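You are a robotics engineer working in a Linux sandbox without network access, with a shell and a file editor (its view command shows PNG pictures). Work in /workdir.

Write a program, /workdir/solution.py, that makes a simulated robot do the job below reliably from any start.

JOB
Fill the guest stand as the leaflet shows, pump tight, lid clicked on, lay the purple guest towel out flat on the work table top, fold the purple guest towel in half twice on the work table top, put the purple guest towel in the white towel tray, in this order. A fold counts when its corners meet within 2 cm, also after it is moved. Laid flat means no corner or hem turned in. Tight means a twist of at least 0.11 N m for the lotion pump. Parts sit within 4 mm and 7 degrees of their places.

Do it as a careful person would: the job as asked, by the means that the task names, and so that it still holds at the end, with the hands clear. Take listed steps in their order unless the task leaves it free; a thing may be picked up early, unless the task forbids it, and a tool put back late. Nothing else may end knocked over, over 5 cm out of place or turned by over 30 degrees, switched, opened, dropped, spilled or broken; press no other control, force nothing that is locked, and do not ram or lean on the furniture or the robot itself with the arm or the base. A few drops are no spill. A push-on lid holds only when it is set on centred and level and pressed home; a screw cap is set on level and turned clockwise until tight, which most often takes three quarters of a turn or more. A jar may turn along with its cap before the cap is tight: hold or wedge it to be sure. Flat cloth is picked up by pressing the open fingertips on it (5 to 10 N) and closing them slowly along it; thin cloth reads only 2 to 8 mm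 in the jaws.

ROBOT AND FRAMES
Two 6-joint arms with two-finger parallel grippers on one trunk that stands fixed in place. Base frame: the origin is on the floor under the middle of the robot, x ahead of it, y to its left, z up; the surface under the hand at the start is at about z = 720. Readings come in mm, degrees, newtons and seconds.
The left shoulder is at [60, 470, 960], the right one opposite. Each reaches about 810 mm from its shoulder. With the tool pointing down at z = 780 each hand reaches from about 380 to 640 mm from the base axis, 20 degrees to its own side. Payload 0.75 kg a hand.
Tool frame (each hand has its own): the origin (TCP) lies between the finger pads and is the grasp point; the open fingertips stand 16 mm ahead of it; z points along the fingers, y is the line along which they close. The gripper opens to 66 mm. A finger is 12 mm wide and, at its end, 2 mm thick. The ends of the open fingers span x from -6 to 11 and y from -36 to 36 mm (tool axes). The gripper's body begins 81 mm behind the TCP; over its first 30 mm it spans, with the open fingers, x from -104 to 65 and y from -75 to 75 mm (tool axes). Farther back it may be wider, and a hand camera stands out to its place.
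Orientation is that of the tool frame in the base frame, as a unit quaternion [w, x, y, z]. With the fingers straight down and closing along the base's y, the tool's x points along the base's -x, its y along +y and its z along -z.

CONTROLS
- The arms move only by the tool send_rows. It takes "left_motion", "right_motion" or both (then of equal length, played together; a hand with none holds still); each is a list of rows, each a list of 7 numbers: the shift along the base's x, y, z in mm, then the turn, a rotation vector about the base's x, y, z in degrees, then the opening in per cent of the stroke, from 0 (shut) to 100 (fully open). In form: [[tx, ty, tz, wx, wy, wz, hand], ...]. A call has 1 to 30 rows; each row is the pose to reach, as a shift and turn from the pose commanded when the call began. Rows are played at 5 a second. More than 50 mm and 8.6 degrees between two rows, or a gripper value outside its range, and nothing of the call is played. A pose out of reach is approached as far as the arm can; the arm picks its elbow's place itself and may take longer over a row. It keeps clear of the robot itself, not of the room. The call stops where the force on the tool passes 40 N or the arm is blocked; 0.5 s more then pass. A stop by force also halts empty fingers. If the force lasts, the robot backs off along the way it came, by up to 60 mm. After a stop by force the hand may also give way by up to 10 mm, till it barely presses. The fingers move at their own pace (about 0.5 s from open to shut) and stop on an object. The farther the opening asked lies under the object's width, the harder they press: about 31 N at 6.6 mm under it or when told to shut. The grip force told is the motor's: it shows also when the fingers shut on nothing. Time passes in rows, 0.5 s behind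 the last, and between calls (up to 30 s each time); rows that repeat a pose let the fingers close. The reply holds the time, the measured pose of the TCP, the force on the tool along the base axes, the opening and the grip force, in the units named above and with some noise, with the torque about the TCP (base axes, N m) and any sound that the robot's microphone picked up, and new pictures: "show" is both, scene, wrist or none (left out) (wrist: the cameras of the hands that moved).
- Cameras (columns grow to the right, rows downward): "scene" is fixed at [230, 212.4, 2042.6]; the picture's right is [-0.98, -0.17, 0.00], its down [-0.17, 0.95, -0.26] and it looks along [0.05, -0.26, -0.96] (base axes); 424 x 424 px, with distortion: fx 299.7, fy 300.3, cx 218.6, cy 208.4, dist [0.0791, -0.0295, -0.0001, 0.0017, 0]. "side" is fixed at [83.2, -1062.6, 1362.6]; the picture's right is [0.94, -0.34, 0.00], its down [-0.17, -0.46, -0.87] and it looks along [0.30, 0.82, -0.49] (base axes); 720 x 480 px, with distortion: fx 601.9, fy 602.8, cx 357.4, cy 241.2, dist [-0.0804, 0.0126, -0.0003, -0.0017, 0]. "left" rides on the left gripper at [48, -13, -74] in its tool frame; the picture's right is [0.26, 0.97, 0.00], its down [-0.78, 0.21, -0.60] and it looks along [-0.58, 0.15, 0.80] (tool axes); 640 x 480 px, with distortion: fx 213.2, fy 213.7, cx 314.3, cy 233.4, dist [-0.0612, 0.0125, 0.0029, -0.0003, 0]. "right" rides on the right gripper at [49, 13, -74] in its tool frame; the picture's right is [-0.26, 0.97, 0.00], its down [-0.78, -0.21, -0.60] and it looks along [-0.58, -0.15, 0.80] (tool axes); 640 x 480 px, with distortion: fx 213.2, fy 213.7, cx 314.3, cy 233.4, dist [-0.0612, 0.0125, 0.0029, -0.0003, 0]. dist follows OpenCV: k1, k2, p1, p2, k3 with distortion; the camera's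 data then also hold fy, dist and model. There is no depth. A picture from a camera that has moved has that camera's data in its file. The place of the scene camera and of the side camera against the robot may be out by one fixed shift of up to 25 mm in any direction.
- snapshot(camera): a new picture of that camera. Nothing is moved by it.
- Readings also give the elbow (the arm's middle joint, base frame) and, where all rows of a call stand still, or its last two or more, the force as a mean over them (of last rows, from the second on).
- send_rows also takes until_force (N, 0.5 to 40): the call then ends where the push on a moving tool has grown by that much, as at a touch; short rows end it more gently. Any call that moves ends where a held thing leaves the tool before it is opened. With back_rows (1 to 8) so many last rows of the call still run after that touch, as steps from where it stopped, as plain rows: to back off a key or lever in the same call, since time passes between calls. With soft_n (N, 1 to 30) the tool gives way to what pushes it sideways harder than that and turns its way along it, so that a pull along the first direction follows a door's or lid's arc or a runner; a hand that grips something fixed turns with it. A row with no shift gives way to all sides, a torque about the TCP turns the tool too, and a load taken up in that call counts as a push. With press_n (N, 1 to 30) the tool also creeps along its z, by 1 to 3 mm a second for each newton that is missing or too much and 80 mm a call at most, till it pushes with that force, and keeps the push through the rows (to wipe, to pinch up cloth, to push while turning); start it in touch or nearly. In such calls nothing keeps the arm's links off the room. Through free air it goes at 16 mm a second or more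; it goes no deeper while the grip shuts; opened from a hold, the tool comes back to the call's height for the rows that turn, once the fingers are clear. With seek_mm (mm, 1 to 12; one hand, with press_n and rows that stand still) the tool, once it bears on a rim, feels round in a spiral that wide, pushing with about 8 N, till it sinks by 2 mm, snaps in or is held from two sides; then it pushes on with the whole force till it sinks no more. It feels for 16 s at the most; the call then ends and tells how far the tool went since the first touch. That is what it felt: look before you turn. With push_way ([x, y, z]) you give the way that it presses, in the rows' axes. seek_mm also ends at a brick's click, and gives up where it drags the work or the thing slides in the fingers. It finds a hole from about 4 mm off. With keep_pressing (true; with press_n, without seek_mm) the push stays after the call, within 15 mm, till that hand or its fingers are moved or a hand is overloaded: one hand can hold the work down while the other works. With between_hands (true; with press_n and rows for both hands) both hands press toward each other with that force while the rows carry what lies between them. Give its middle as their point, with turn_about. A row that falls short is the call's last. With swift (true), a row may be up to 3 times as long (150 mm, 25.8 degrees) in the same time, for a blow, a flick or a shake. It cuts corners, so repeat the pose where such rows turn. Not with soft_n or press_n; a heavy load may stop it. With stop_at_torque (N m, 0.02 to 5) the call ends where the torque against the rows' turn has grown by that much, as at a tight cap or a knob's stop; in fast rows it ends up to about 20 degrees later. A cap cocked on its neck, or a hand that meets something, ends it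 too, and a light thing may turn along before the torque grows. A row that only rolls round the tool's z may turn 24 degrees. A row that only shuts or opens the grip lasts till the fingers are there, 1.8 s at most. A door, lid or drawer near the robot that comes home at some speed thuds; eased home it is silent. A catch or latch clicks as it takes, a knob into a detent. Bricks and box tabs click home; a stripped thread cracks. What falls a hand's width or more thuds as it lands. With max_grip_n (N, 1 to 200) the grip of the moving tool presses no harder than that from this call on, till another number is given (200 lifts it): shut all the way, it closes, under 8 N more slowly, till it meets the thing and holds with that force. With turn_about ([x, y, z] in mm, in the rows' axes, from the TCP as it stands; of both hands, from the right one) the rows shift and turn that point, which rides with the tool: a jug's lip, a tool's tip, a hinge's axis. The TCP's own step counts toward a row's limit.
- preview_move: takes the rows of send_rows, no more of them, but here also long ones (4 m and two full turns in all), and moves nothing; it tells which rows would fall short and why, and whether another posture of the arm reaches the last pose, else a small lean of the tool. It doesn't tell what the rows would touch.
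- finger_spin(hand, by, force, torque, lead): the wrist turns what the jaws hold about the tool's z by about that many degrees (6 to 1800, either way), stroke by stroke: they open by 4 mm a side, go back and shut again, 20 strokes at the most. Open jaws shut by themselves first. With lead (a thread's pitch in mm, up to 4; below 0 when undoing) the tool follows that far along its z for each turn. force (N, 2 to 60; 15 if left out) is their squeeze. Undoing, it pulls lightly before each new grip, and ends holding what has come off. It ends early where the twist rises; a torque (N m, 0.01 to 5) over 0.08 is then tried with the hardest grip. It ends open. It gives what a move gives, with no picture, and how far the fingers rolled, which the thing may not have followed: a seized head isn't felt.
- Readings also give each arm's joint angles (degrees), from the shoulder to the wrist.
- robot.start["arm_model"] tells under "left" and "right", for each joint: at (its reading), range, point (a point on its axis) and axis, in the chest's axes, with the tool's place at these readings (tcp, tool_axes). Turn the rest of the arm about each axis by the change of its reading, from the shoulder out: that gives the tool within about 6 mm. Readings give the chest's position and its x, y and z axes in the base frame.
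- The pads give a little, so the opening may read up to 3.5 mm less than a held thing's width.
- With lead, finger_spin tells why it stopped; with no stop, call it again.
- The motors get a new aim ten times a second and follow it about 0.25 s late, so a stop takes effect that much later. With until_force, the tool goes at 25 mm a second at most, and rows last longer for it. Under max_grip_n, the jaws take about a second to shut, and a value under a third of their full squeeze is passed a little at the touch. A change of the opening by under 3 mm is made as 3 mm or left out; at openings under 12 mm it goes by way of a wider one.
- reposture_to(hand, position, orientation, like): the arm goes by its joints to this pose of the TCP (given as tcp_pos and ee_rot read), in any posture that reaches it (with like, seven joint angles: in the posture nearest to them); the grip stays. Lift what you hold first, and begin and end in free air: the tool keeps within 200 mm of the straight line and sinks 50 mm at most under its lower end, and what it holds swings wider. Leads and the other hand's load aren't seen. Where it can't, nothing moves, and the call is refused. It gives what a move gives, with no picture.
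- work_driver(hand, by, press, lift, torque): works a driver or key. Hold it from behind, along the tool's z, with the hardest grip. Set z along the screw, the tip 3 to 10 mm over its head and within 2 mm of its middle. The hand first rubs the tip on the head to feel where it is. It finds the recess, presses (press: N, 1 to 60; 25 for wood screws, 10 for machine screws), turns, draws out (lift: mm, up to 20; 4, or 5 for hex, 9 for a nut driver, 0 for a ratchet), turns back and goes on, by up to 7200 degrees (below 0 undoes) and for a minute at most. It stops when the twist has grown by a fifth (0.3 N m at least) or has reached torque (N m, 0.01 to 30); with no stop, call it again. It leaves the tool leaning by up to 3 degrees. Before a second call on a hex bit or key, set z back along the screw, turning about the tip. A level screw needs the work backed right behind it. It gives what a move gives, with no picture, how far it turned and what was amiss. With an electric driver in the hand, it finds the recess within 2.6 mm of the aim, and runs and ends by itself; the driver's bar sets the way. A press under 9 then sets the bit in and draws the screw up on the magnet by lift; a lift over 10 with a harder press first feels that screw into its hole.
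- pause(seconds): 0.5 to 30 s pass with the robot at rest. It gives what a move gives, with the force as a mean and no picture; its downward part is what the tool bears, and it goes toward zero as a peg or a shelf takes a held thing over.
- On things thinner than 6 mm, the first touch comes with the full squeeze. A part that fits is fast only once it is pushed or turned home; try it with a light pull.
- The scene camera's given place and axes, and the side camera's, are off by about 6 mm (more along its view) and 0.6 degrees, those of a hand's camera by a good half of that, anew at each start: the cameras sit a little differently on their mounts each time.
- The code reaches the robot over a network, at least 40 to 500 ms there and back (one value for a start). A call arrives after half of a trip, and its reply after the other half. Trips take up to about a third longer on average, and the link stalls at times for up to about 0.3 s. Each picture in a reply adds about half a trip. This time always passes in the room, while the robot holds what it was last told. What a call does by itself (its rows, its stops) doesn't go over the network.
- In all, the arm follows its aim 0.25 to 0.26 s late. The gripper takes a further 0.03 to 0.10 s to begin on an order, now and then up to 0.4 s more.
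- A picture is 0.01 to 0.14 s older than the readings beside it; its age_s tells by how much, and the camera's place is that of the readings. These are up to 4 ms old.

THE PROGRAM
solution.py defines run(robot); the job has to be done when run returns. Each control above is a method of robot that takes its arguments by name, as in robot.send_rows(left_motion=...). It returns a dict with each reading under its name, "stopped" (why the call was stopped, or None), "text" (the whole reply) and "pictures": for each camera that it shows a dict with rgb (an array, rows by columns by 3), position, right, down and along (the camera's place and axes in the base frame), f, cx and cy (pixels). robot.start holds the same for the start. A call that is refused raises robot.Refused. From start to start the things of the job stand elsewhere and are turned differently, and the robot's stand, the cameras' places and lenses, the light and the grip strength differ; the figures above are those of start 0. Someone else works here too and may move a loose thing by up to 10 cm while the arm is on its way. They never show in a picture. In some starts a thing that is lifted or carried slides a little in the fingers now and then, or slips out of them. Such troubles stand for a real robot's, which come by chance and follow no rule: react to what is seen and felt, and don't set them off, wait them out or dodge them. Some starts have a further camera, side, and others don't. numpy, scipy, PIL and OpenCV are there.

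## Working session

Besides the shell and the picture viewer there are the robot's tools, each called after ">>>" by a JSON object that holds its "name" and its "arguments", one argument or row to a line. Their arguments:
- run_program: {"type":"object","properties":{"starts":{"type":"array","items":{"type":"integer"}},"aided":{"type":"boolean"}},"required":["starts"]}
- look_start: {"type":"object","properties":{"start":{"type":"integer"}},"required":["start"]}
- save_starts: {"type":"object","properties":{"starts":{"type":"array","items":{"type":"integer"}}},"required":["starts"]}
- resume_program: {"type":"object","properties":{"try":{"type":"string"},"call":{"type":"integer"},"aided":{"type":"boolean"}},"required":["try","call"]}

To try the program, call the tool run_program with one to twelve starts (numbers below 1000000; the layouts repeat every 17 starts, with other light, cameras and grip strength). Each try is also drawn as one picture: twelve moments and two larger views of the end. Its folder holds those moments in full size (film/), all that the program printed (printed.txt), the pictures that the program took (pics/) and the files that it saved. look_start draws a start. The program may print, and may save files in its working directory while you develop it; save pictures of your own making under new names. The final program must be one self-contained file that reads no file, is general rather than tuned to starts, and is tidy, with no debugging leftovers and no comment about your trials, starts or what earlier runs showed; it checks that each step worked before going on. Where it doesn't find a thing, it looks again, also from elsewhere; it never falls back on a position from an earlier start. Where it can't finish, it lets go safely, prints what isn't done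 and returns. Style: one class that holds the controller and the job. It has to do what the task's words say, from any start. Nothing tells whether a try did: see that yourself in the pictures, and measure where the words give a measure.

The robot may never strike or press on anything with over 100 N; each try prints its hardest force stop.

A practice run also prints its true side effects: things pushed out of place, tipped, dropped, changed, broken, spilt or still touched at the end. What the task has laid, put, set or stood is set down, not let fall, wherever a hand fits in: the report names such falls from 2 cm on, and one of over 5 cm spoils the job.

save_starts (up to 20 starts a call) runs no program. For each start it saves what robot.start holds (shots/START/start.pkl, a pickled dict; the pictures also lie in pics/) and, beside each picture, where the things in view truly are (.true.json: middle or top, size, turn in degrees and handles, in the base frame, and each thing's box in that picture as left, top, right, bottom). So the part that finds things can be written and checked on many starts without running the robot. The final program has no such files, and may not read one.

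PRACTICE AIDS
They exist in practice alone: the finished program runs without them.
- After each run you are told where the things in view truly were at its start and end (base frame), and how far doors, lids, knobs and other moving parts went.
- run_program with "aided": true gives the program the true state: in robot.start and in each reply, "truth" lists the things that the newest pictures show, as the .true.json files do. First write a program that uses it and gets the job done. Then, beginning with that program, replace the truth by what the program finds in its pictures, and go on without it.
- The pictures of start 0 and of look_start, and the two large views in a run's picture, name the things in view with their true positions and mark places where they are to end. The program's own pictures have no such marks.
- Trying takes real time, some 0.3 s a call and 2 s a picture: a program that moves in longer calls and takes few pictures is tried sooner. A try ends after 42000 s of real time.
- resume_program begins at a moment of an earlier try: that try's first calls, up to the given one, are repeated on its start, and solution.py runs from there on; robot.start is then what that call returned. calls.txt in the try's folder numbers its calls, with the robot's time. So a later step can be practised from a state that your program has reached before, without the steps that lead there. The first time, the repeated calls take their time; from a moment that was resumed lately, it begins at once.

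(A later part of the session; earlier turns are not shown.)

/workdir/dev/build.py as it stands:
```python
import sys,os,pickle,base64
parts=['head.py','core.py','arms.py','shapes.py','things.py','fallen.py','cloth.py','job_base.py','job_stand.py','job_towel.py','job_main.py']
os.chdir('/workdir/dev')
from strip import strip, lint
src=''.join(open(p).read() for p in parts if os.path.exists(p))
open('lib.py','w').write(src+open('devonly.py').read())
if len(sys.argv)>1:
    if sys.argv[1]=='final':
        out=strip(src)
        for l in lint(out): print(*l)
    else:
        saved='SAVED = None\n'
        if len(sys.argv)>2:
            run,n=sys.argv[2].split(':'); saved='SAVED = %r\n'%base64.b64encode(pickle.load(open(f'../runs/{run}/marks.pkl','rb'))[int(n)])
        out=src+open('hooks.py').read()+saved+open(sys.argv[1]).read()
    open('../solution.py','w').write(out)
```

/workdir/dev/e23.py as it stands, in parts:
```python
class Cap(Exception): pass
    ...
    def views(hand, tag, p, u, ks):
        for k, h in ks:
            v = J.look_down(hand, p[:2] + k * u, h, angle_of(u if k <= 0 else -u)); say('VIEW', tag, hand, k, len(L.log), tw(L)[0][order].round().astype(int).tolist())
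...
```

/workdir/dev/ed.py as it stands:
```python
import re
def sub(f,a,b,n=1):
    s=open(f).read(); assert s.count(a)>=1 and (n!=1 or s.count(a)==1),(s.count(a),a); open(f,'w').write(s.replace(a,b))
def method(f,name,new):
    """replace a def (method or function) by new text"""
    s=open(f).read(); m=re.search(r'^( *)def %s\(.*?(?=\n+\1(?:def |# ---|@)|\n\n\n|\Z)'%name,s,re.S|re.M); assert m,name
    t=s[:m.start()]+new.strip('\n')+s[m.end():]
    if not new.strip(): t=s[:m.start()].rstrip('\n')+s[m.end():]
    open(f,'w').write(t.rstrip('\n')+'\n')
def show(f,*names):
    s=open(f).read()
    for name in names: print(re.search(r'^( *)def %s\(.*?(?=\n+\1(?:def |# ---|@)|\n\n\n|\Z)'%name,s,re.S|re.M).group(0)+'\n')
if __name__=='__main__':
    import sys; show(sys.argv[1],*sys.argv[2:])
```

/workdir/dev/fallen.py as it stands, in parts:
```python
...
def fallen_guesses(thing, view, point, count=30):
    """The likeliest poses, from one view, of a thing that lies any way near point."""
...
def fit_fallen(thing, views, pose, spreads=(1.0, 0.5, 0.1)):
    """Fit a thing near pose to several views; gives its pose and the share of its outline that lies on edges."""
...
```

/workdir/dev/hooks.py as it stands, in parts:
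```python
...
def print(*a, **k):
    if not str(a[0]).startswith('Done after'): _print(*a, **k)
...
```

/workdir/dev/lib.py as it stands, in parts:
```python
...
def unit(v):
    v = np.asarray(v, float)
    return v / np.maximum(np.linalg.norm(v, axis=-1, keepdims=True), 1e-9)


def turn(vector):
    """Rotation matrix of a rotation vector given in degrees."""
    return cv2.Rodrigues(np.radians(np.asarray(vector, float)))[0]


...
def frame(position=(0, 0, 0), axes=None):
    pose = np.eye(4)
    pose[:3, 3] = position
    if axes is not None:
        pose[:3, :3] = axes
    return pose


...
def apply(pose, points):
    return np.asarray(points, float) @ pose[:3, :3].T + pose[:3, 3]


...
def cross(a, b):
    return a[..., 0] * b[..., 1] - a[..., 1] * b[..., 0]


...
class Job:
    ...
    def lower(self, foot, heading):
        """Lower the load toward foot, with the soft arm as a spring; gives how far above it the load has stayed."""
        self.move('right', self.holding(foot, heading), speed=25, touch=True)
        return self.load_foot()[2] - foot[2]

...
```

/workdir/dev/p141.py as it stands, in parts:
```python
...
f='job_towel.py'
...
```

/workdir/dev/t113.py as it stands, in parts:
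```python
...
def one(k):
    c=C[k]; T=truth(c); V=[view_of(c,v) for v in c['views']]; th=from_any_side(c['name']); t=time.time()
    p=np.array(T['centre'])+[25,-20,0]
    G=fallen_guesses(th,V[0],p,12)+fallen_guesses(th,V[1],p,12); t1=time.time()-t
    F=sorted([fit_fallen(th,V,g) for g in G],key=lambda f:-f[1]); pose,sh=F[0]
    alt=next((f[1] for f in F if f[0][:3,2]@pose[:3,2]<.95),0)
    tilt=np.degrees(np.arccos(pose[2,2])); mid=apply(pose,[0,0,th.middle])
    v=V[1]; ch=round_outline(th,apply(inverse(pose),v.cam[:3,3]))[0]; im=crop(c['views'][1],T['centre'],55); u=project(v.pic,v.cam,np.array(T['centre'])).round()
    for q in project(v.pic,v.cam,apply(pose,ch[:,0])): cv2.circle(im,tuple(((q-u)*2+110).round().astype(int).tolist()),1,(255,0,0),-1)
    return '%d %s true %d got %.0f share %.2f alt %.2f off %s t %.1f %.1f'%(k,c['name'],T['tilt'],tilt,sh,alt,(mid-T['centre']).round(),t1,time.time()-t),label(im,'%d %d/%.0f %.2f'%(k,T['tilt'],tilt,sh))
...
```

```bash
cd /workdir/dev && cat job_base.py && sed -n 130,175p things.py && cat t112.py
```

```text
# ---------------------------------------------------------------- the job

class Trouble(Exception):
    """A step that could not be done."""


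class Job:
    """Drives both arms, keeps an estimate of where they and the things are, and does the job.

    The estimate is a Kalman filter. Per arm it holds six joint offsets, a shift and a small error
    that changes with posture; per board (the stand and the trays) its place and turn on the table."""

    DRIFT = np.array([1.0, 1.0, 1.0, 0.25, 0.25, 0.25])
    PLAY, CREEP = 0.1, 0.01
    CROWDED = 'the arm would meet the other arm'
    PATIENCE = 4500.0    # seconds after which no step is begun again

    def __init__(self, robot):
        self.robot, self.reply = robot, robot.start
        self.arm = {hand: arm_of(robot.start, hand) for hand in HANDS}
        self.q = {hand: self.arm[hand]['at'] for hand in HANDS}
        self.opening = {hand: STROKE for hand in HANDS}
        self.part = {'left': np.arange(15), 'right': 15 + np.arange(15)}
        self.part.update({name: 30 + 3 * k + np.arange(3) for k, name in enumerate(BOARDS)})
        self.state, self.cov = np.zeros(39), np.eye(39)
        self.known, self.empty = set(), {'dish', 'flask', 'mug', 'socket'}
        self.table = {hand: np.array([200.0, 160, 100]) for hand in HANDS}
        self.trail = {hand: TRAIL.copy() for hand in HANDS}
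        self.trail_cov = {hand: TRAIL_SPREAD[:, None] ** 2 * np.diag([2, 1, 1, 1]) for hand in HANDS}
        self.aim, self.goal, self.stands, self.load, self.in_hand = {}, {}, {}, None, None
        self.mount, self.fresh, self.heard = {}, dict(robot.start['pictures']), ''
        self.adrift, self.taken_at, self.as_taken = set(), None, None
        self.hem, self.fold, self.near_misses, self.chance = [], None, 0, np.random.default_rng(0)
        for hand in HANDS:
            self.first_guess(hand)
            self.take(robot.start, hand)
            self.guess_aim(hand)
            self.fit_mount(hand, robot.start['pictures'][hand])

    # ------------------------------------------------------------ where the hands are

    def first_guess(self, hand):
        """The joints may be off by degrees, but over the table the tool's place is off by millimetres only."""
        arm = self.arm[hand]
        q, _ = arm_joints(arm, frame([440, 250 if hand == 'left' else -300, 820], tool_axes()), arm['at'], 30)
        mix = np.eye(15)
        mix[6:9, :6] = -arm_pose(arm, q)[1][:3]
        spread = np.r_[[1.8] * 6, [3.5] * 3, self.DRIFT]
        self.cov[np.ix_(self.part[hand], self.part[hand])] = mix @ np.diag(spread ** 2) @ mix.T

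    def reading(self, hand):
        w, x, y, z = self.reply[hand + '_ee_rot']
        return frame(self.reply[hand + '_tcp_pos'], Rotation.from_quat([x, y, z, w]).as_matrix())

    def take(self, reply, hand):
        self.reply = reply
        q, _ = arm_joints(self.arm[hand], self.reading(hand), np.array(reply[hand + '_joint angles'])[JOINTS])
        kept, drift = np.exp(-np.linalg.norm(q - self.q[hand]) / 60), self.part[hand][9:]
        self.state[drift] *= kept
        self.cov[drift] *= kept
        self.cov[:, drift] *= kept
        self.cov[drift, drift] += (1 - kept ** 2 + self.PLAY * (kept < 0.999)) * self.DRIFT ** 2
        self.cov[range(30, 39), range(30, 39)] += self.CREEP * np.tile([1, 1, 0.1], 3) * (kept < 0.999)
        self.trail_cov[hand][:, 0, 0] += 0.002 * (kept < 0.999) + 0.25 * (1 - kept) ** 2
        self.q[hand] = q

    def error_rows(self, hand, q):
        """The rows that give, from the state, how far the tool lies from its reading at q."""
        rows = np.zeros((6, len(self.state)))
        rows[:, self.part[hand]] = np.c_[arm_pose(self.arm[hand], q)[1], np.eye(6, 3), np.eye(6)]
        return rows

    def pose(self, hand, q=None):
        """Where the tool truly is, now or at the readings q."""
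        q = self.q[hand] if q is None else q
        return nudged(arm_pose(self.arm[hand], q)[0], self.error_rows(hand, q) @ self.state)

    def joints_for(self, hand, goal, q=None):
        """The readings at which the tool truly is at goal, and the room they leave to their limits."""
        q = self.q[hand] if q is None else q
        for _ in range(2):
            error = self.error_rows(hand, q) @ self.state
            q, room = arm_joints(self.arm[hand], nudged(goal, -error), q)
        return q, room

    def gap(self, hand):
        return self.reply[hand + '_opening']

    def push(self, hand):
        """How hard the hand presses down, in newtons."""
        return self.reply.get(hand + '_mean force', self.reply[hand + '_force'])[2]

    # ------------------------------------------------------------ moving

    def call(self, control, **arguments):
        """Use a control and take in its readings; gives why the robot stopped, or None."""
        reply = getattr(self.robot, control)(**arguments)
        self.fresh = dict(reply.get('pictures') or {})
        self.heard += ''.join(line for line in reply['text'].splitlines() if line.startswith('heard'))
        for hand in HANDS:
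            self.take(reply, hand)
        stopped = reply['stopped'] or next((why for why in (self.CROWDED, 'out of reach') if why in reply['text']), None)
        if stopped:
            say('  STOP', len(self.robot.log), reply['stopped'], extra(reply))
            for hand in (hand for hand in HANDS if hand + '_motion' in arguments):
                self.guess_aim(hand)
                self.adrift.add(hand)
        return stopped

    def glide(self, paths, openings=None, speed=150.0, show=False, touch=False, pressed=False, **options):
        """Move hands through lists of true poses, together; returns why the robot stopped, or None.

        While a joint moves it is commanded ahead by as much as it trails, which is learnt on the way.
        With touch the path may end inside something, which the soft arm then presses on; pressed paths
        go on from where the last one ended and are commanded as they are."""
        paths = {hand: [self.goal[hand] if pressed else self.pose(hand)] + list(np.reshape(path, (-1, 4, 4)))
                 for hand, path in paths.items()}
        legs = np.array([[offset(b, a) for a, b in zip(path, path[1:])] for path in paths.values()])
        legs = np.maximum(np.linalg.norm(legs[..., :3], axis=2) / speed, np.linalg.norm(legs[..., 3:], axis=2) / 36)
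        knots = np.r_[0, np.cumsum(legs.max(0) + 1e-3)]
        count = int(np.ceil(5 * knots[-1] + min(2.0, 10 * knots[-1])))
        pace = np.minimum(np.minimum(np.arange(count) + 1, count - np.arange(count)), 3.0)
        times = knots[-1] * np.cumsum(pace) / pace.sum()
        commands, ends, sizes = {}, {}, dict(self.opening)
        for hand, path in paths.items():
            q, way, aims = self.q[hand], np.zeros(6), [self.aim[hand]]
            for pose in along_path(path, knots, times):
                before, q = q, within_range(self.arm[hand], self.joints_for(hand, pose, q)[0])
                way = np.clip(way + (q - before) / 0.08, -1, 1) * (not pressed)
                aims.append(self.aim_for(hand, q, way))
            ends[hand], self.goal[hand] = (aims[-1], way, self.aim_for(hand, q, 0 * way)), self.pose(hand, q)
            commands[hand] = [arm_pose(self.arm[hand], aim)[0] for aim in aims + [ends[hand][2]]]
        self.opening.update(openings or {})
        for rows in np.array_split(np.arange(1, count + 2), count // 28 + 1):
            motions = {}
            for hand in paths:
                size = np.interp(rows, [0, count], [sizes[hand], self.opening[hand]]) * 100 / STROKE
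                motions[hand + '_motion'] = self.rows_for([commands[hand][k] for k in np.r_[rows[0] - 1, rows]], size)
            stopped = self.call('send_rows', show='wrist' if show and rows[-1] > count else 'none', **motions, **options)
            if stopped:
                return stopped
        for hand, (aim, way, self.aim[hand]) in ends.items():
            if touch or pressed:
                continue
            miss = np.inf if hand in self.adrift else np.linalg.norm(offset(self.goal[hand], self.pose(hand))[:3])
            self.adrift.discard(hand)
            if miss < 14:
                self.learn_trail(hand, aim, way)
            if miss > 7:
                self.guess_aim(hand)
        return None

    def aim_for(self, hand, q, way):
        """The command under which the joints come to q, moving this way."""
        return q + (trail_terms(self.arm[hand], q, way) * self.trail[hand]).sum(1)

    def learn_trail(self, hand, aim, way):
        """Learn from where the joints have stopped; an offset means that the command is not where it was thought to be."""
        terms, cov = trail_terms(self.arm[hand], self.q[hand], way), self.trail_cov[hand]
        for j in np.flatnonzero(np.abs(way) > 0.99):
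            gain = cov[j] @ terms[j] / (terms[j] @ cov[j] @ terms[j] + 0.14 ** 2)
            self.trail[hand][j] += gain * np.clip(aim[j] - self.q[hand][j] - terms[j] @ self.trail[hand][j], -1.5, 1.5)
            cov[j] -= np.outer(gain, terms[j] @ cov[j])
        self.aim[hand] = self.aim[hand] - self.trail[hand][:, 0]
        self.trail[hand] = np.clip(self.trail[hand], TRAIL - 2.5 * TRAIL_SPREAD, TRAIL + 2.5 * TRAIL_SPREAD) * [0, 1, 1, 1]

    def guess_aim(self, hand):
        """The robot has chosen the command itself; take it to be the one under which the arm rests where it does."""
        self.aim[hand], self.goal[hand] = self.aim_for(hand, self.q[hand], np.zeros(6)), self.pose(hand)

    @staticmethod
    def rows_for(poses, sizes):
        """Rows that lead from the first pose through the others, within the limits on a row's length and turn."""
        rows, last = [], poses[0]
        for pose, size in zip(poses[1:], sizes):
            step = offset(pose, last)
            last = nudged(last, step / max(1.0, np.linalg.norm(step[:3]) / 49, np.linalg.norm(step[3:]) / 8.4))
            rows.append([*offset(last, poses[0]).tolist(), float(size)])
        return rows

    def move(self, hand, path, opening=None, **options):
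        return self.glide({hand: path}, None if opening is None else {hand: opening}, **options)

    def settle(self, hand, goal, within=0.6, tries=4):
        """Correct the hand until it is at goal."""
        for _ in range(tries):
            error = offset(goal, self.pose(hand))
            if np.linalg.norm(error * [1, 1, 0.5, 1, 1, 0.5]) < within:
                break
            self.move(hand, goal, speed=40)

    def grip(self, openings, rows=3):
        """Change the hands' openings over so many rows, with the arms still."""
        motions = {hand + '_motion': [[0.0] * 6 + [float(s) * 100 / STROKE]
                                      for s in np.r_[np.linspace(self.opening[hand], size, rows + 1)[1:], size]]
                   for hand, size in openings.items()}
        self.opening.update(openings)
        self.call('send_rows', **motions)

    # ------------------------------------------------------------ looking

    def fit_mount(self, hand, pic):
        """Find the camera's true place on the hand from the edges of the fingers."""
        given, edges = inverse(self.reading(hand)) @ camera_pose(pic), finger_edges(self.gap(hand))
        dark = np.ones(len(edges), bool), np.tile([-1.0, 0, 0], (len(edges), 1))
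        change = fit_edges(lab_image(pic['rgb']), lambda x: project(pic, nudged(given, x), edges), lambda x, c: dark,
                           np.zeros(6), [2.5] * 3 + [0.3] * 3, [24, 14, 8, 4, 2])[0]
        self.mount[hand] = nudged(given, change)

    def look(self, hand):
        """A view from the hand's camera, with the estimate brought up to date from the boards in it."""
        pic = self.fresh.pop(hand, None) or self.robot.snapshot(camera=hand)['pictures'][hand]
        view = SimpleNamespace(pic=pic, lab=lab_image(pic['rgb']), cam=self.pose(hand) @ self.mount[hand],
                               hidden=finger_mask(pic, self.mount[hand], self.gap(hand)), hand=hand)
        colour = table_colour(pic, view.cam, view.hidden)
        if colour is not None:
            self.table[hand] = colour
        view.tint = tint_of(pic['rgb'], self.table[hand])
        view.covered = view.hidden | self.load_mask(view)
        for name in sorted(self.known):
            self.sight(view, name)
        return view

    def board(self, name):
        return board_pose(self.state[self.part[name]])

    def fit_board(self, view, name, state, cov):
        """Fit a board's outline in a view; gives the new state and covariance, the share of its edges
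        that were found and how many those are."""
        rows = np.r_[self.error_rows(view.hand, self.q[view.hand]), np.eye(len(state))[self.part[name]]]
        start, spread = rows @ state, rows @ cov @ rows.T
        read = arm_pose(self.arm[view.hand], self.q[view.hand])[0]

        def camera(x):
            return inverse(board_pose(x[6:])) @ nudged(read, x[:6]) @ self.mount[view.hand]

        chords, contrast = board_outline(name, camera(start)[:3, 3], self.empty)
        pixels = project(view.pic, camera(start), chords[:, 0])
        free = ~blocked(apply(board_pose(start[6:]), chords[:, 0]), view.cam[:3, 3], self.cylinders()) & \
            (np.linalg.norm(chords[:, 0] - camera(start)[:3, 3], axis=1) < 480)
        shown = free & (sample(1 - view.covered, pixels, cv2.BORDER_CONSTANT) > 0)
        if shown.sum() < 30:
            return state, cov, 0.0, 0
        doubt = np.sqrt(sum((project(view.pic, camera(start + 0.1 * e), chords[shown, 0]) - pixels[shown]) ** 2
                            for e in np.linalg.cholesky(spread).T).sum(1)) / 0.1
        reaches = [r for r in (30, 20, 12, 8) if r < 4 * np.median(doubt)] + [5, 3]
        x, left, seen, miss = fit_edges(view.lab, lambda x: project(view.pic, camera(x), chords),
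                                        lambda x, c: (free & (sample(view.covered, c[:, 0]) == 0), contrast),
                                        start, spread, reaches)
        if seen.sum() < 30:
            return state, cov, 0.0, 0
        gain = cov @ rows.T @ np.linalg.inv(spread)
        found = miss[seen] < 1.0
        return state + gain @ (x - start), cov - gain @ (spread - left) @ gain.T, found.mean(), found.sum()

    def adopt(self, view, state, cov):
        self.state, self.cov = state, (cov + cov.T) / 2
        view.cam = self.pose(view.hand) @ self.mount[view.hand]

    def sight(self, view, name):
        """Update the estimate from a board; where it fits poorly, the arm or the board may have shifted."""
        state, cov, share, found = self.fit_board(view, name, self.state, self.cov)
        if found and share < 0.75:
            wider, loose = self.cov.copy(), np.r_[self.part[view.hand][9:], self.part[name]]
            wider[loose, loose] += np.r_[3 * self.DRIFT, 2.5, 2.5, 0.8] ** 2
            again = self.fit_board(view, name, self.state, wider)
            if again[2] > share + 0.12:
                state, cov, share, found = again
        if share > 0.55:
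            self.adopt(view, state, cov)
        elif found:
            self.find_board(view, name, 0.75, 70)

    def find_board(self, view, name, least=0.6, edges=30):
        """Search a view for a board, wherever it stands; tells whether it was found."""
        part, fits = self.part[name], []
        for guess in board_guesses(name, view):
            state, cov = self.state.copy(), self.cov.copy()
            state[part], cov[part], cov[:, part] = guess, 0, 0
            cov[part, part] = np.array([20.0, 20.0, 6.0]) ** 2
            fits.append(self.fit_board(view, name, state, cov))
        state, cov, share, found = max(fits, key=lambda fit: fit[3])
        if share < least or found < edges:
            return False
        self.adopt(view, state, cov)
        self.known.add(name)
        return True
    image = view.lab @ np.float32(contrast)
    inner, weight = mean_at(image, feet, ring((0, 0, height), radius - 1.7, 20)[:, 0])
    outer, _ = mean_at(image, feet, ring((0, 0, height), radius + 2.3, 20)[:, 0])
    score, found = colour * (np.tanh((outer - inner) / 10) * weight).sum(1), []
    while len(found) < count and score.max() > 0.08:
        found.append((score.max(), feet[score.argmax()]))
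        score = np.where(np.linalg.norm(feet - found[-1][1], axis=1) < 8, 0, score)
    return found


def brush_guesses(view, level):
    """The likeliest pose of the lying brush at that level, with its head either way."""
    cell = 2.5
    x, y = np.meshgrid(np.arange(150, 700, cell), np.arange(-680, -100, cell), indexing='ij')
    pixels = project(view.pic, view.cam, np.stack([x, y, level + 0 * x], -1))
    votes = sample((tint_likeness(view, THINGS['brush'].tint) - 0.4) * (1 - view.hidden), pixels, cv2.BORDER_CONSTANT)
    u, v = np.meshgrid(*[np.arange(-36, 37) * cell] * 2, indexing='ij')
    found = []
    for yaw in range(0, 180, 4):
        c, s = np.cos(np.radians(yaw)), np.sin(np.radians(yaw))
        out = np.maximum(np.abs(c * u + s * v) - 77, np.abs(c * v - s * u) - 5)
        kernel = np.where(out < 0, 1.0, np.where((out > 3) & (out < 10), -0.6, 0)).astype(np.float32)
        score = cv2.filter2D(votes, -1, kernel, borderType=cv2.BORDER_CONSTANT)
        best = np.unravel_index(score.argmax(), score.shape)
        found.append((score[best], x[best], y[best], yaw))
    _, x, y, yaw = max(found)
    return [frame([x, y, level], turn([0, 0, yaw + back]) @ turn([0, 90, 0])) @ frame([0, 0, -77]) for back in (0, 180)]


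def box_corners(low, high):
    return np.array(np.meshgrid(*zip(low, high))).reshape(3, -1).T.astype(float)


def fit_brush_head(view, foot):
    """How far the standing brush's top is off its axis (x, y), which way its bristles point, and how well that fits."""
    handle = [np.r_[ring((0, 0, a), p, 8)[:, 0], ring((0, 0, b), q, 8)[:, 0]] for p, a, q, b in ((6, 45, 6, 87), (6, 87, 3.6, 128))]
    head, bristles = box_corners((-5.3, -2.3, 128), (5.3, 2.3, 154.5)), box_corners((6, -3.5, 130), (14, 3.5, 152))
    corner = project(view.pic, view.cam, foot + [0, 0, 140]) - 70
    tint = sample(view.tint, corner + np.dstack(np.meshgrid(*[np.arange(280) / 2] * 2)))
    white = np.clip((tint[..., 1] - 0.7 * tint[..., 0]) / 0.25, 0, 1) - 0.5
    yellow = np.clip((-tint[..., 1] - 0.5 * tint[..., 0]) / 0.25, 0, 1) - 0.5

    def agreement(x):
        pose = frame(foot, turn(np.degrees([-x[1], x[0], 0]) / 150) @ turn([0, 0, x[2]]))
        parts = [(part, 1) for part in handle] + [(head, 1), (bristles, 2)][::1 if apply(inverse(pose), view.cam[:3, 3])[0] > 5 else -1]
        labels = np.zeros(white.shape, np.uint8)
from t42 import *
import pickle
from lib import *
NAMES = {'mug': 'tooth mug', 'flask': 'lotion flask', 'pot': 'cotton wool pot', 'dish': 'round soap dish', 'soap': 'round rose soap', 'pump': 'lotion pump', 'lid': 'wooden pot lid', 'brush': 'guest toothbrush'}
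C=pickle.load(open('drops.pkl','rb'))
def truth(c): return c['views'][-1]['truth'][NAMES[c['name']]]
def crop(v,p,r=60,s=2,im=None):
    u=project(v['pic'],v['cam'],np.array(p,float)); im=v['pic']['rgb'] if im is None else im
    return cv2.resize(cv2.getRectSubPix(im,(2*r,2*r),tuple(u.round())),None,fx=s,fy=s,interpolation=cv2.INTER_CUBIC)
if __name__=='__main__':
    ims=[label(crop(c['views'][1],truth(c)['centre'],55),'%d %s %d'%(k,c['name'],truth(c)['tilt'])) for k,c in sorted(enumerate(C),key=lambda x:x[1]['name']) if truth(c)['tilt']>3]
    grid(ims,7)
```

```bash
cd /workdir/dev && python ed.py core.py tool_axes tool_at heading_of lifted nudged frame turn 2>/dev/null | head -70; grep -n "^def \|^[A-Z_, ]* = " core.py arms.py shapes.py | cut -c1-190; cat hooks.py | head -80
```

```text
core.py:14:def unit(v):
core.py:19:def turn(vector):
core.py:24:def turn_of(matrix):
core.py:29:def frame(position=(0, 0, 0), axes=None):
core.py:37:def inverse(pose):
core.py:41:def apply(pose, points):
core.py:45:def nudged(pose, change):
core.py:50:def offset(pose, base):
core.py:55:def wrap(angle, period=360.0):
core.py:59:def angle_of(way):
core.py:63:def ring(centre, radius, count=40):
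core.py:69:def stroke(start, end, count):
core.py:77:def camera_pose(pic):
core.py:82:def project(pic, cam, points):
core.py:94:def sample(image, pixels, border=cv2.BORDER_REPLICATE):
core.py:103:def lab_image(rgb):
core.py:109:def normals_of(chords):
core.py:115:def edges_near(lab, chords, contrast, reach):
core.py:135:def fit_edges(lab, outline, usable, start, spread, reaches, weak=1.2):
core.py:178:FINGER_EDGES = [((15.7, 17.5, -21.0), (8.9, 2.8, 13.0), 30), ((7.4, 0.1, 14.8), (0.1, 0, 14.5), 8),
core.py:180:FINGER_HULLS = [
core.py:185:def on_finger(points, side, opening):
core.py:189:def finger_edges(opening):
core.py:194:def finger_mask(pic, mount, opening, margin=4):
arms.py:5:HANDS = ('left', 'right')
arms.py:6:SIDE, OTHER = {'left': 1, 'right': -1}, {'left': 'right', 'right': 'left'}
arms.py:7:TABLE = 720.0
arms.py:8:STROKE = 66.0
arms.py:9:TIP = np.array([3.7, 0.0, 14.7])                          # middle of the fingertips in the tool frame
arms.py:10:PAD = np.array([2.0, 0.0, 14.7])                          # where a round thing's axis passes between them
arms.py:11:WRIST, LINK = np.array([0, 0, -200.0]), 303.0             # the wrist's joint in the tool frame; length of upper arm and forearm
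arms.py:12:PEDESTAL = (180.0, 833.0)                                 # front and top of the robot's own stand
arms.py:13:HEADINGS = sorted(range(-120, 121, 10), key=abs)          # the ways that a hand may face, the best first
arms.py:14:JOINTS = [0, 1, 3, 4, 5, 6]
arms.py:15:LEAST = np.array([-360, -360, 24, -360, 8, -360])         # the elbow and the wrist are never to be straight
arms.py:18:TRAIL = np.array([[0, 0, 0.2, 0], [0, 1.35, 0.3, 0.5], [0, 0.7, 0.43, 0], [0, 0, 0.1, 0], [0, 0, 0.2, 0], [0, 0, 0.18, 0]])
arms.py:19:TRAIL_SPREAD = np.array([[0.3, 0, 0.07, 0], [0.7, 0.3, 0.15, 0.2], [0.5, 0.4, 0.1, 0.1], [0.3, 0, 0.05, 0],
arms.py:23:def arm_of(start, hand):
arms.py:32:def arm_pose(arm, q):
arms.py:44:def trail_terms(arm, q, way):
arms.py:51:def arm_joints(arm, goal, q, rounds=12):
arms.py:64:def within_range(arm, q):
arms.py:69:def forearm(arm, pose):
arms.py:77:def arm_points(hand, arm, pose):
arms.py:84:def tool_axes(heading=0.0, lean=0.0, sideways=0.0):
arms.py:89:def heading_of(pose):
arms.py:93:def tool_at(point, axes, held=TIP):
arms.py:98:def lifted(pose, height):
arms.py:102:def along_path(poses, knots, times):
shapes.py:5:def tint_of(rgb, table):
shapes.py:11:def table_colour(pic, cam, hidden):
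shapes.py:23:STAND_TOP, WELL_DEPTH, TRAY_FLOOR = 24.0, 14.0, 5.0
shapes.py:24:WELLS = {'dish': (-33.7, 42.0, 22.3), 'flask': (30.5, 70.1, 21.6), 'mug': (28.5, -3.0, 26.0), 'pot': (-32.0, -52.0, 23.6)}
shapes.py:25:PLACES = {'mug': ('mug', 0), 'flask': ('flask', 0), 'pump': ('flask', 33), 'pot': ('pot', 0), 'dish': ('dish', 0),
shapes.py:27:SOCKET, SOCKET_DEPTH = np.array([36.1, -74.0, 50.0]), 38.0
shapes.py:28:BOARDS = {'stand': (66.0, 105.0, STAND_TOP), 'blue tray': (87.5, 112.5, 11.0), 'white tray': (117.5, 112.5, 30.0)}
shapes.py:31:def board_pose(place):
shapes.py:35:def board_outline(name, eye, empty=()):
shapes.py:58:def board_likeness(name, tint):
shapes.py:67:def board_guesses(name, view, count=3):


# ================================================================ development only
import pickle, time, traceback
np.set_printoptions(suppress=True, linewidth=200, precision=1)
class Logged:
    def __init__(s, robot):
        s.robot, s.start, s.Refused, s.log, s.job, s.truth = robot, robot.start, robot.Refused, [], None, {}
        s.note(robot.start)
    def note(s, r):
        for t in r.get('truth') or []: s.truth[t['name']] = t
    def __getattr__(s, name):
        f = getattr(s.robot, name)
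        def g(**k):
            r = f(**k); s.note(r)
            light = dict(r); light['pictures'] = {c: {a: b for a, b in p.items() if a != 'rgb'} for c, p in (r.get('pictures') or {}).items()}
            s.log.append({'name': name, 'args': k, 'reply': light}); return r
        return g
_print = print
def print(*a, **k):
    if not str(a[0]).startswith('Done after'): _print(*a, **k)
def say(*a): _print(*a, file=open('log.txt', 'a'))
def dev(robot, body):
    L = Logged(robot); views = []; L.marks, L.first, L.side = {}, 0, 'side' in robot.start['pictures']
    if SAVED and robot.start['time'] > 1:
        import base64; d, L.first, L.side, L.truth = pickle.loads(base64.b64decode(SAVED)); J = Job.__new__(Job); J.__dict__.update(d, robot=L)
    else: J = Job(L)
    look = J.look
    def spy(hand, *a, **k):
        v = look(hand, *a, **k); w = SimpleNamespace(cam=v.cam, pic={a: b for a, b in v.pic.items() if a != 'rgb'}, more=dict(boards={b: J.board(b) for b in BOARDS}, load=J.load, in_hand=J.in_hand, stands=dict(J.stands))); views.append((len(L.log), hand, w, J.pose(hand), J.gap(hand), dict(L.truth))); return v
    J.look = spy
    try: body(J, L)
    except Exception as e: print('CRASH', repr(e)); say(traceback.format_exc())
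    pickle.dump(L.marks, open('marks.pkl', 'wb'))
    V = [dict(call=n, hand=h, cam=v.cam, pose=p, gap=g, truth=t, tag=getattr(v, 'tag', None), **v.more,
              pic={a: b for a, b in v.pic.items() if a != 'rgb'}) for n, h, v, p, g, t in views]
    pickle.dump(dict(start=robot.start, log=L.log, views=V, state=J.state, cov=J.cov, mount=J.mount, table=J.table, opening=J.opening,
                     known=J.known), open('log.pkl', 'wb'))
NAMES = {'mug': 'tooth mug', 'flask': 'lotion flask', 'pot': 'cotton wool pot', 'dish': 'round soap dish', 'soap': 'round rose soap', 'pump': 'lotion pump', 'lid': 'wooden pot lid', 'brush': 'guest toothbrush', 'towel': 'purple guest towel', 'stand': 'guest stand'}
def rel(L, n):
    if NAMES[n] not in L.truth: return ''
    t, s = L.truth[NAMES[n]], L.truth['guest stand']; p = apply(inverse(board_pose([*s['centre'][:2], s['yaw'] + 90])), [*t['centre'][:2], t['foot_top_z'][0]])
    return 'TRUE %s %s tilt %s yaw %s' % (n, p.round(), t['tilt'], t['yaw'])
def extra(r): return [x[:150] for x in r['text'].split('\n') if not x.startswith(('left_', 'left joints', 'chest', 'right_', 'right joints', 'time', 'pictures', 'truth'))]
def tw(L):
    if 'purple guest towel' not in L.truth: return np.zeros((4, 3)), 0, 0
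    t = L.truth['purple guest towel']; return np.array(t['own_corners']), t['lies_open'], t['top_z']
def peek(J, L, tag, cam='side'):
    L.snapshot(camera=cam if L.side else 'scene'); c, o, z = tw(L); d = lambda a, b: np.linalg.norm((c[a] - c[b])[:2]).round(); say(tag, *(['SPREAD', max(d(a, b) for a in range(4) for b in range(4))] if tag.isupper() else []), len(L.log), '(%d)' % mark(J, L), c.round().astype(int).tolist(), o, z, 'gap', J.gap('left'), J.gap('right'))
def mark(J, L):
    d = {k: v for k, v in J.__dict__.items() if k not in ('robot', 'look')}; d['fresh'] = {}; d['reply'] = {k: v for k, v in J.reply.items() if k != 'pictures'}
    n = L.first + len(L.log); L.marks[n] = pickle.dumps((d, n, L.side, L.truth)); return n
def calib(J):
    v = J.look('right'); J.stand_by('left'); J.find_board(v, 'blue tray'); J.find_board(v, 'stand')
    J.look_down('right', J.board('blue tray')[:3, 3]); J.look_down('right', J.board('stand')[:3, 3], 220, 40)
    J.locate_board('left', 'white tray', [420, 280]); J.look_down('left', J.board('white tray')[:2, 3] + [-30, -130], 230, -50)
def show_corners(o, cs): say('outline', round(area_of(o) / LONG / SHORT, 2), [(c.point.round().astype(int).tolist(), round(c.angle), round(c.flaw)) for c in cs])
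```

```bash
cd /workdir/dev && sed -n 84,108p arms.py && sed -n 175,229p things.py && python - <<'E'
import pickle,glob
print(sorted(glob.glob('/workdir/*'))[:40])
E
ls /workdir/runs | tail -30
```

```text
def tool_axes(heading=0.0, lean=0.0, sideways=0.0):
    """Fingers down with the camera looking toward heading, then leant that way and to the left of it."""
    return turn([0, 0, heading]) @ turn([0, -lean, 0]) @ turn([sideways, 0, 0]) @ np.diag([-1.0, 1, -1])


def heading_of(pose):
    return np.degrees(np.arctan2(-pose[0, 1], pose[1, 1]))


def tool_at(point, axes, held=TIP):
    """The tool pose that brings held, a point in the tool frame, to point."""
    return frame(np.asarray(point, float) - axes @ held, axes)


def lifted(pose, height):
    return frame(pose[:3, 3] + [0, 0, height], pose[:3, :3])


def along_path(poses, knots, times):
    """Poses at the given times on the polyline through poses, which are passed at the times knots."""
    out = []
    for t in times:
        k = min(np.searchsorted(knots, t, 'right') - 1, len(poses) - 2)
        out.append(nudged(poses[k], offset(poses[k + 1], poses[k]) * (t - knots[k]) / (knots[k + 1] - knots[k])))
    return out
        labels = np.zeros(white.shape, np.uint8)
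        for points, label in parts:
            pixels = 16 * (project(view.pic, view.cam, apply(pose, points)) - corner)
            cv2.fillConvexPoly(labels, cv2.convexHull(pixels.astype(np.int32)), label, cv2.LINE_8, 3)
        votes = yellow[labels == 1], white[labels == 2]
        return votes[0].sum() + 2 * votes[1].sum(), 0.5 + min(votes[0].mean(), votes[1].mean())

    best = np.array(max(((x, y, a) for x in range(-8, 9, 4) for y in range(-8, 9, 4) for a in range(-180, 180, 24)), key=agreement), float)
    for size in (2, 2, 1, 1, 0.5, 0.5, 0.25):
        best = max(best + size * np.array(np.meshgrid(*[(0, -1, 1)] * 3)).reshape(3, -1).T * [1, 1, 5], key=agreement)
    return best[:2], wrap(best[2]), agreement(best)[1]


def fit_round(thing, view, pose, spread, others=(), reaches=(9, 6, 4, 2.5), hidden=None):
    """Fit a round thing near pose; spread is the covariance of its shift and turn, or their deviations.

    Gives the pose, its covariance, and the share of its visible outline that lies on edges."""
    eye, hidden = view.cam[:3, 3], view.hidden if hidden is None else hidden
    local = apply(inverse(pose), eye)
    chords, contrast = brush_outline(local) if thing is THINGS['brush'] else round_outline(thing, local)
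    free = ~blocked(apply(pose, chords[:, 0]), eye, others)
    x, cov, seen, miss = fit_edges(view.lab, lambda x: project(view.pic, view.cam, apply(nudged(pose, x), chords)),
                                   lambda x, c: (free & (sample(hidden, c[:, 0]) == 0), contrast),
                                   np.zeros(6), spread, reaches)
    return nudged(pose, x), cov, (miss < 1.0).sum() / max(seen.sum(), 0.5 * len(chords))


# ---------------------------------------------------------------- room for the hand

def hand_boxes(hand, opening):
    """Boxes, as lowest and highest corners in the tool frame, that hold the fingers, the body and the cameras."""
    side = 1 if hand == 'right' else -1
    boxes = [((-32, -76, -112), (32, 76, -79)), ((-106, -25, -140), (0, 25, -79)), ((-40, -40, -220), (40, 40, -112)),
             ((25, 13 * side - 17, -110), (67, 13 * side + 17, -60))]
    for back, front, inner, outer, low, high in ((-6, 11, 0, 4.5, 8, 16), (-9, 12, 0, 8.5, 0, 8), (-14, 16, 1.5, 17, -20, 0),
                                                 (-23, 22, 3.5, 27, -45, -20), (-27, 27, 6, 29, -66, -45), (-27, 27, 0, 42, -80, -66)):
        boxes += [((back, opening / 2 + inner, low), (front, opening / 2 + outer, high)),
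                  ((back, -opening / 2 - outer, low), (front, -opening / 2 - inner, high))]
    return np.array(boxes, float)


def surface_of(cylinders):
    """Points on upright cylinders (x, y, radius, foot, top)."""
    rings = [ring((x, y, z), radius, 16)[:, 0] for x, y, radius, foot, top in cylinders
             for z in np.linspace(foot, top, int(2 + (top - foot) / 12))]
    return np.concatenate(rings + [ring((x, y, top), radius / 2, 6)[:, 0] for x, y, radius, _, top in cylinders])


def room_between(boxes, pose, points):
    """The least distance from the points, and from the table, to boxes that are given in the frame pose."""
    local = apply(inverse(pose), points)[:, None]
    beyond = np.maximum(boxes[:, 0] - local, local - boxes[:, 1])
    distance = np.linalg.norm(beyond.clip(0), axis=2) + beyond.max(2).clip(None, 0)
    lowest = (boxes[:4] * pose[2, :3]).min(1).sum(1).min() + pose[2, 3]
    return min(distance.min(), lowest - TABLE)
['/workdir/NOTES.md', '/workdir/data', '/workdir/dev', '/workdir/final_v1.py', '/workdir/pics', '/workdir/runs', '/workdir/shots', '/workdir/solution.py', '/workdir/start0', '/workdir/summ.py', '/workdir/v']
060_start206
060_start207
060_start208
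060_start209
060_start210
060_start211
061_start105
061_start106
061_start107
061_start108
061_start109
061_start110
061_start111
061_start112
061_start113
061_start115
061_start200
061_start208
062_start1
062_start10
062_start12
062_start13
062_start14
062_start16
062_start2
062_start3
062_start4
062_start6
062_start7
062_start8
```

View /workdir/start0/pics/000_side.png

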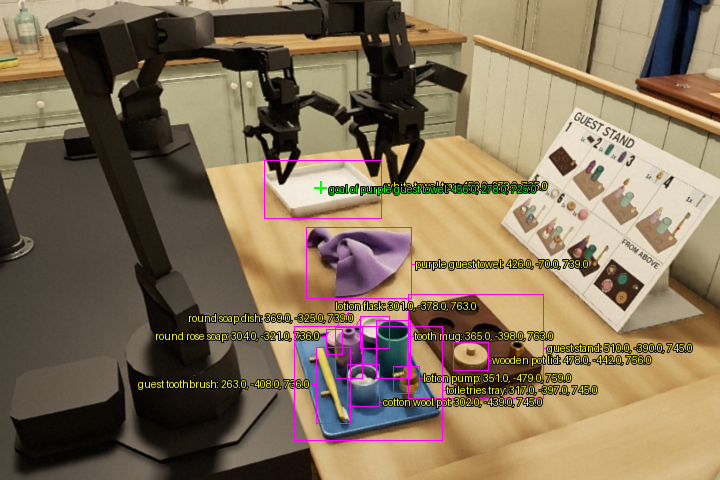

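View /workdir/v/b.png

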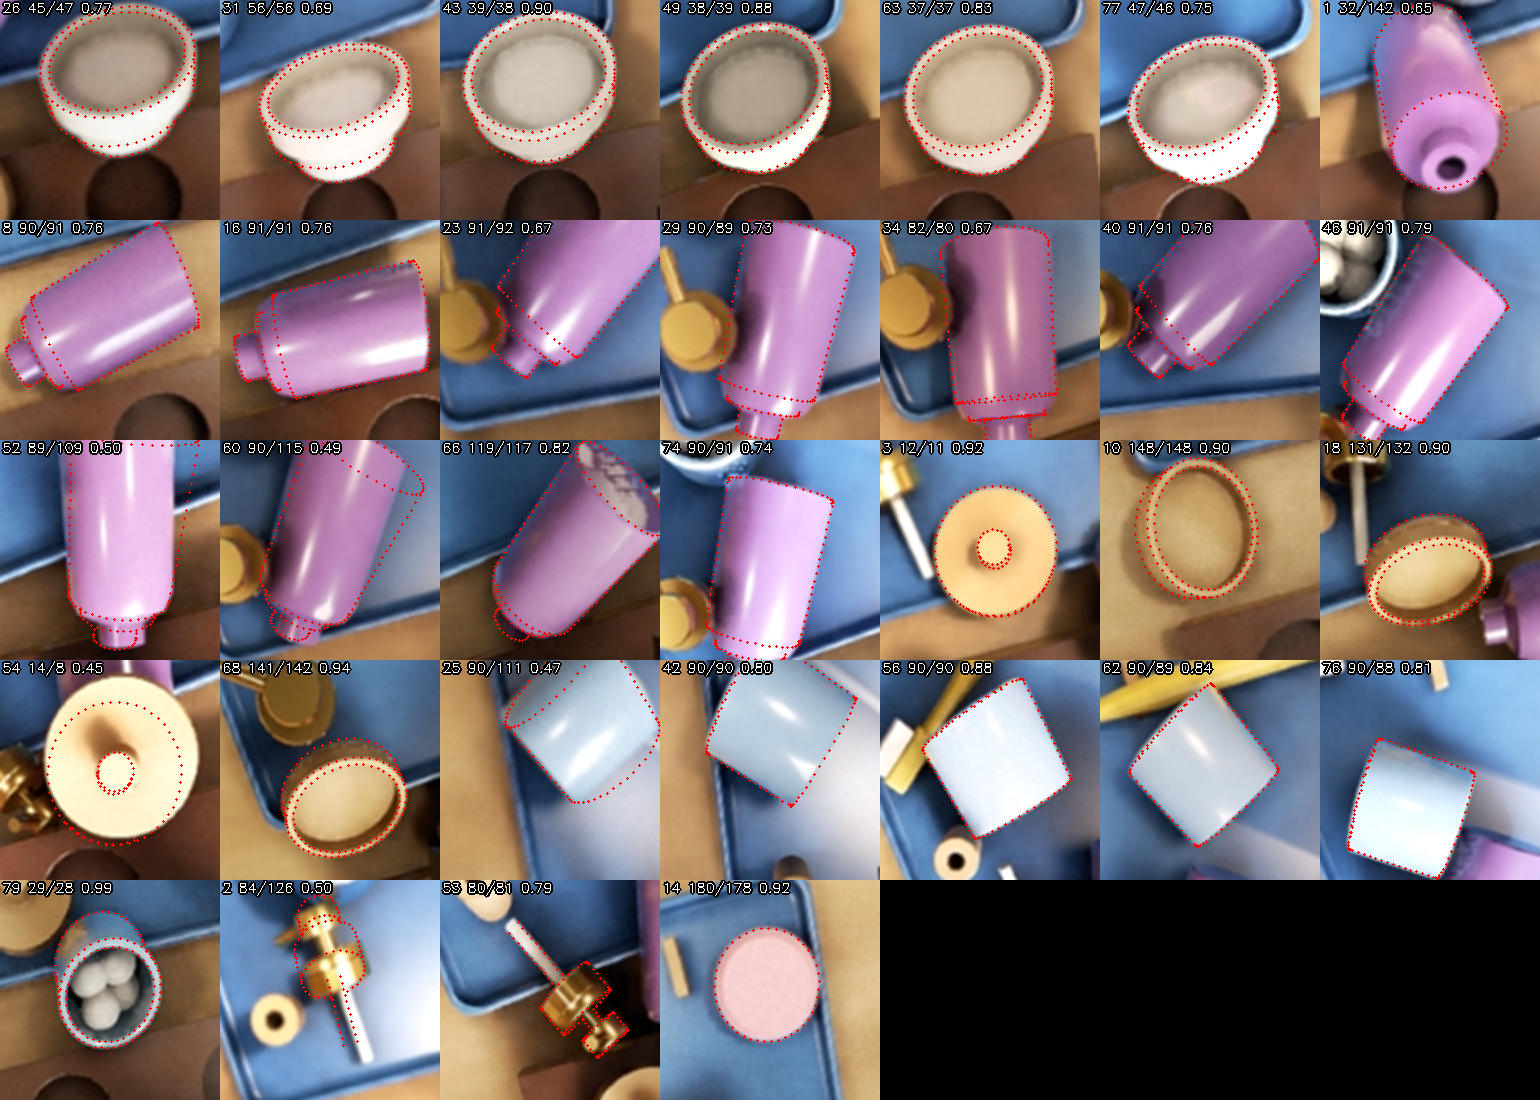

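```bash
cd /workdir/dev && cat >> fallen.py <<'E'


def best_fallen(thing, views, guesses):
    """The best fit from these guesses; the best ones are also tried end for end, tipped, higher and lower."""
    fits = sorted((fit_fallen(thing, views, guess) for guess in guesses), key=lambda fit: -fit[1])[:2]
    for pose, _ in list(fits):
        middle, level = apply(pose, [0, 0, thing.middle]), unit(np.cross([0.001, 0, 1], pose[:3, 2]))
        for tip, rise in ((180, 0), (20, 0), (-20, 0), (20, -10), (-20, -10), (20, 10), (-20, 10), (0, 15), (0, 30), (0, -15)):
            moved = frame(middle + rise * unit(views[-1].cam[:3, 3] - middle), turn(tip * level) @ pose[:3, :3])
            fits.append(fit_fallen(thing, views[::-1], moved @ frame([0, 0, -thing.middle])))
    return max(fits, key=lambda fit: fit[1])
E
python build.py && python - <<'E'
import re
s=open('t113.py').read()
s=s.replace("G=fallen_guesses(th,V[0],p,12)+fallen_guesses(th,V[1],p,12)","G=[g for v in V for g in fallen_guesses(th,v,p,8)]")
s=s.replace("F=sorted([fit_fallen(th,V,g) for g in G],key=lambda f:-f[1]); pose,sh=F[0]","F=[best_fallen(th,V,G)]; pose,sh=F[0]")
open('t113.py','w').write(s)
E
OMP_NUM_THREADS=1 python t113.py
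```

```text
26 dish true 45 got 47 share 0.77 alt 0.00 off [-7.  6. -0.] t 1.3 3.5
31 dish true 56 got 56 share 0.69 alt 0.00 off [ 4.  2. -0.] t 1.3 3.4
43 dish true 39 got 38 share 0.90 alt 0.00 off [-6. -1. -2.] t 1.4 3.4
49 dish true 38 got 39 share 0.89 alt 0.00 off [-3. -4. -1.] t 1.3 3.3
63 dish true 37 got 37 share 0.85 alt 0.00 off [-1. -3. -1.] t 1.3 3.5
77 dish true 47 got 49 share 0.81 alt 0.00 off [ 2. -2.  0.] t 1.3 3.5
1 flask true 32 got 142 share 0.66 alt 0.00 off [-10.   2. -17.] t 1.2 3.2
8 flask true 90 got 89 share 0.77 alt 0.00 off [-5. -6. -1.] t 1.3 3.3
16 flask true 91 got 90 share 0.76 alt 0.00 off [ 3. -2. -0.] t 1.2 3.2
23 flask true 91 got 92 share 0.67 alt 0.00 off [-15.  11.  -0.] t 1.2 3.3
29 flask true 90 got 90 share 0.73 alt 0.00 off [ 6.  2. -1.] t 1.2 3.2
34 flask true 82 got 115 share 0.50 alt 0.00 off [10.  4.  5.] t 1.2 3.2
40 flask true 91 got 90 share 0.77 alt 0.00 off [-15.   3.  -0.] t 1.2 3.2
46 flask true 91 got 91 share 0.80 alt 0.00 off [  7. -11.  -1.] t 1.2 3.2
52 flask true 89 got 89 share 0.77 alt 0.00 off [-0.  3. -1.] t 1.2 3.2
60 flask true 90 got 90 share 0.77 alt 0.00 off [-1. -3. -1.] t 1.2 3.3
66 flask true 119 got 117 share 0.83 alt 0.00 off [7. 2. 0.] t 1.2 3.2
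74 flask true 90 got 91 share 0.75 alt 0.00 off [14. -8. -1.] t 1.3 3.6
3 lid true 12 got 11 share 0.93 alt 0.00 off [ 1.  1. -0.] t 1.1 3.0
10 lid true 148 got 148 share 0.90 alt 0.00 off [-8. -6.  1.] t 1.1 3.0
18 lid true 131 got 132 share 0.90 alt 0.00 off [ 5. -4.  1.] t 1.1 3.1
54 lid true 14 got 14 share 0.93 alt 0.00 off [-1.  4.  1.] t 1.1 3.1
68 lid true 141 got 142 share 0.95 alt 0.00 off [11.  2.  0.] t 1.1 3.0
25 pot true 90 got 107 share 0.44 alt 0.00 off [-10.  13.  -4.] t 0.9 2.6
42 pot true 90 got 90 share 0.80 alt 0.00 off [-15.   7.  -0.] t 0.9 2.7
56 pot true 90 got 90 share 0.88 alt 0.00 off [-1.  3. -0.] t 0.9 2.7
62 pot true 90 got 91 share 0.85 alt 0.00 off [-1. -3. -1.] t 0.9 2.4
76 pot true 90 got 92 share 0.82 alt 0.00 off [ 15. -12.  -0.] t 0.9 2.7
79 pot true 29 got 152 share 0.99 alt 0.00 off [-4. -1. -0.] t 0.9 2.7
2 pump true 84 got 111 share 0.54 alt 0.00 off [-3.  4.  2.] t 1.0 2.8
53 pump true 80 got 80 share 0.78 alt 0.00 off [-1.  6. -6.] t 1.0 2.8
14 soap true 180 got 178 share 0.92 alt 0.00 off [-1. -1.  1.] t 0.7 2.1
```

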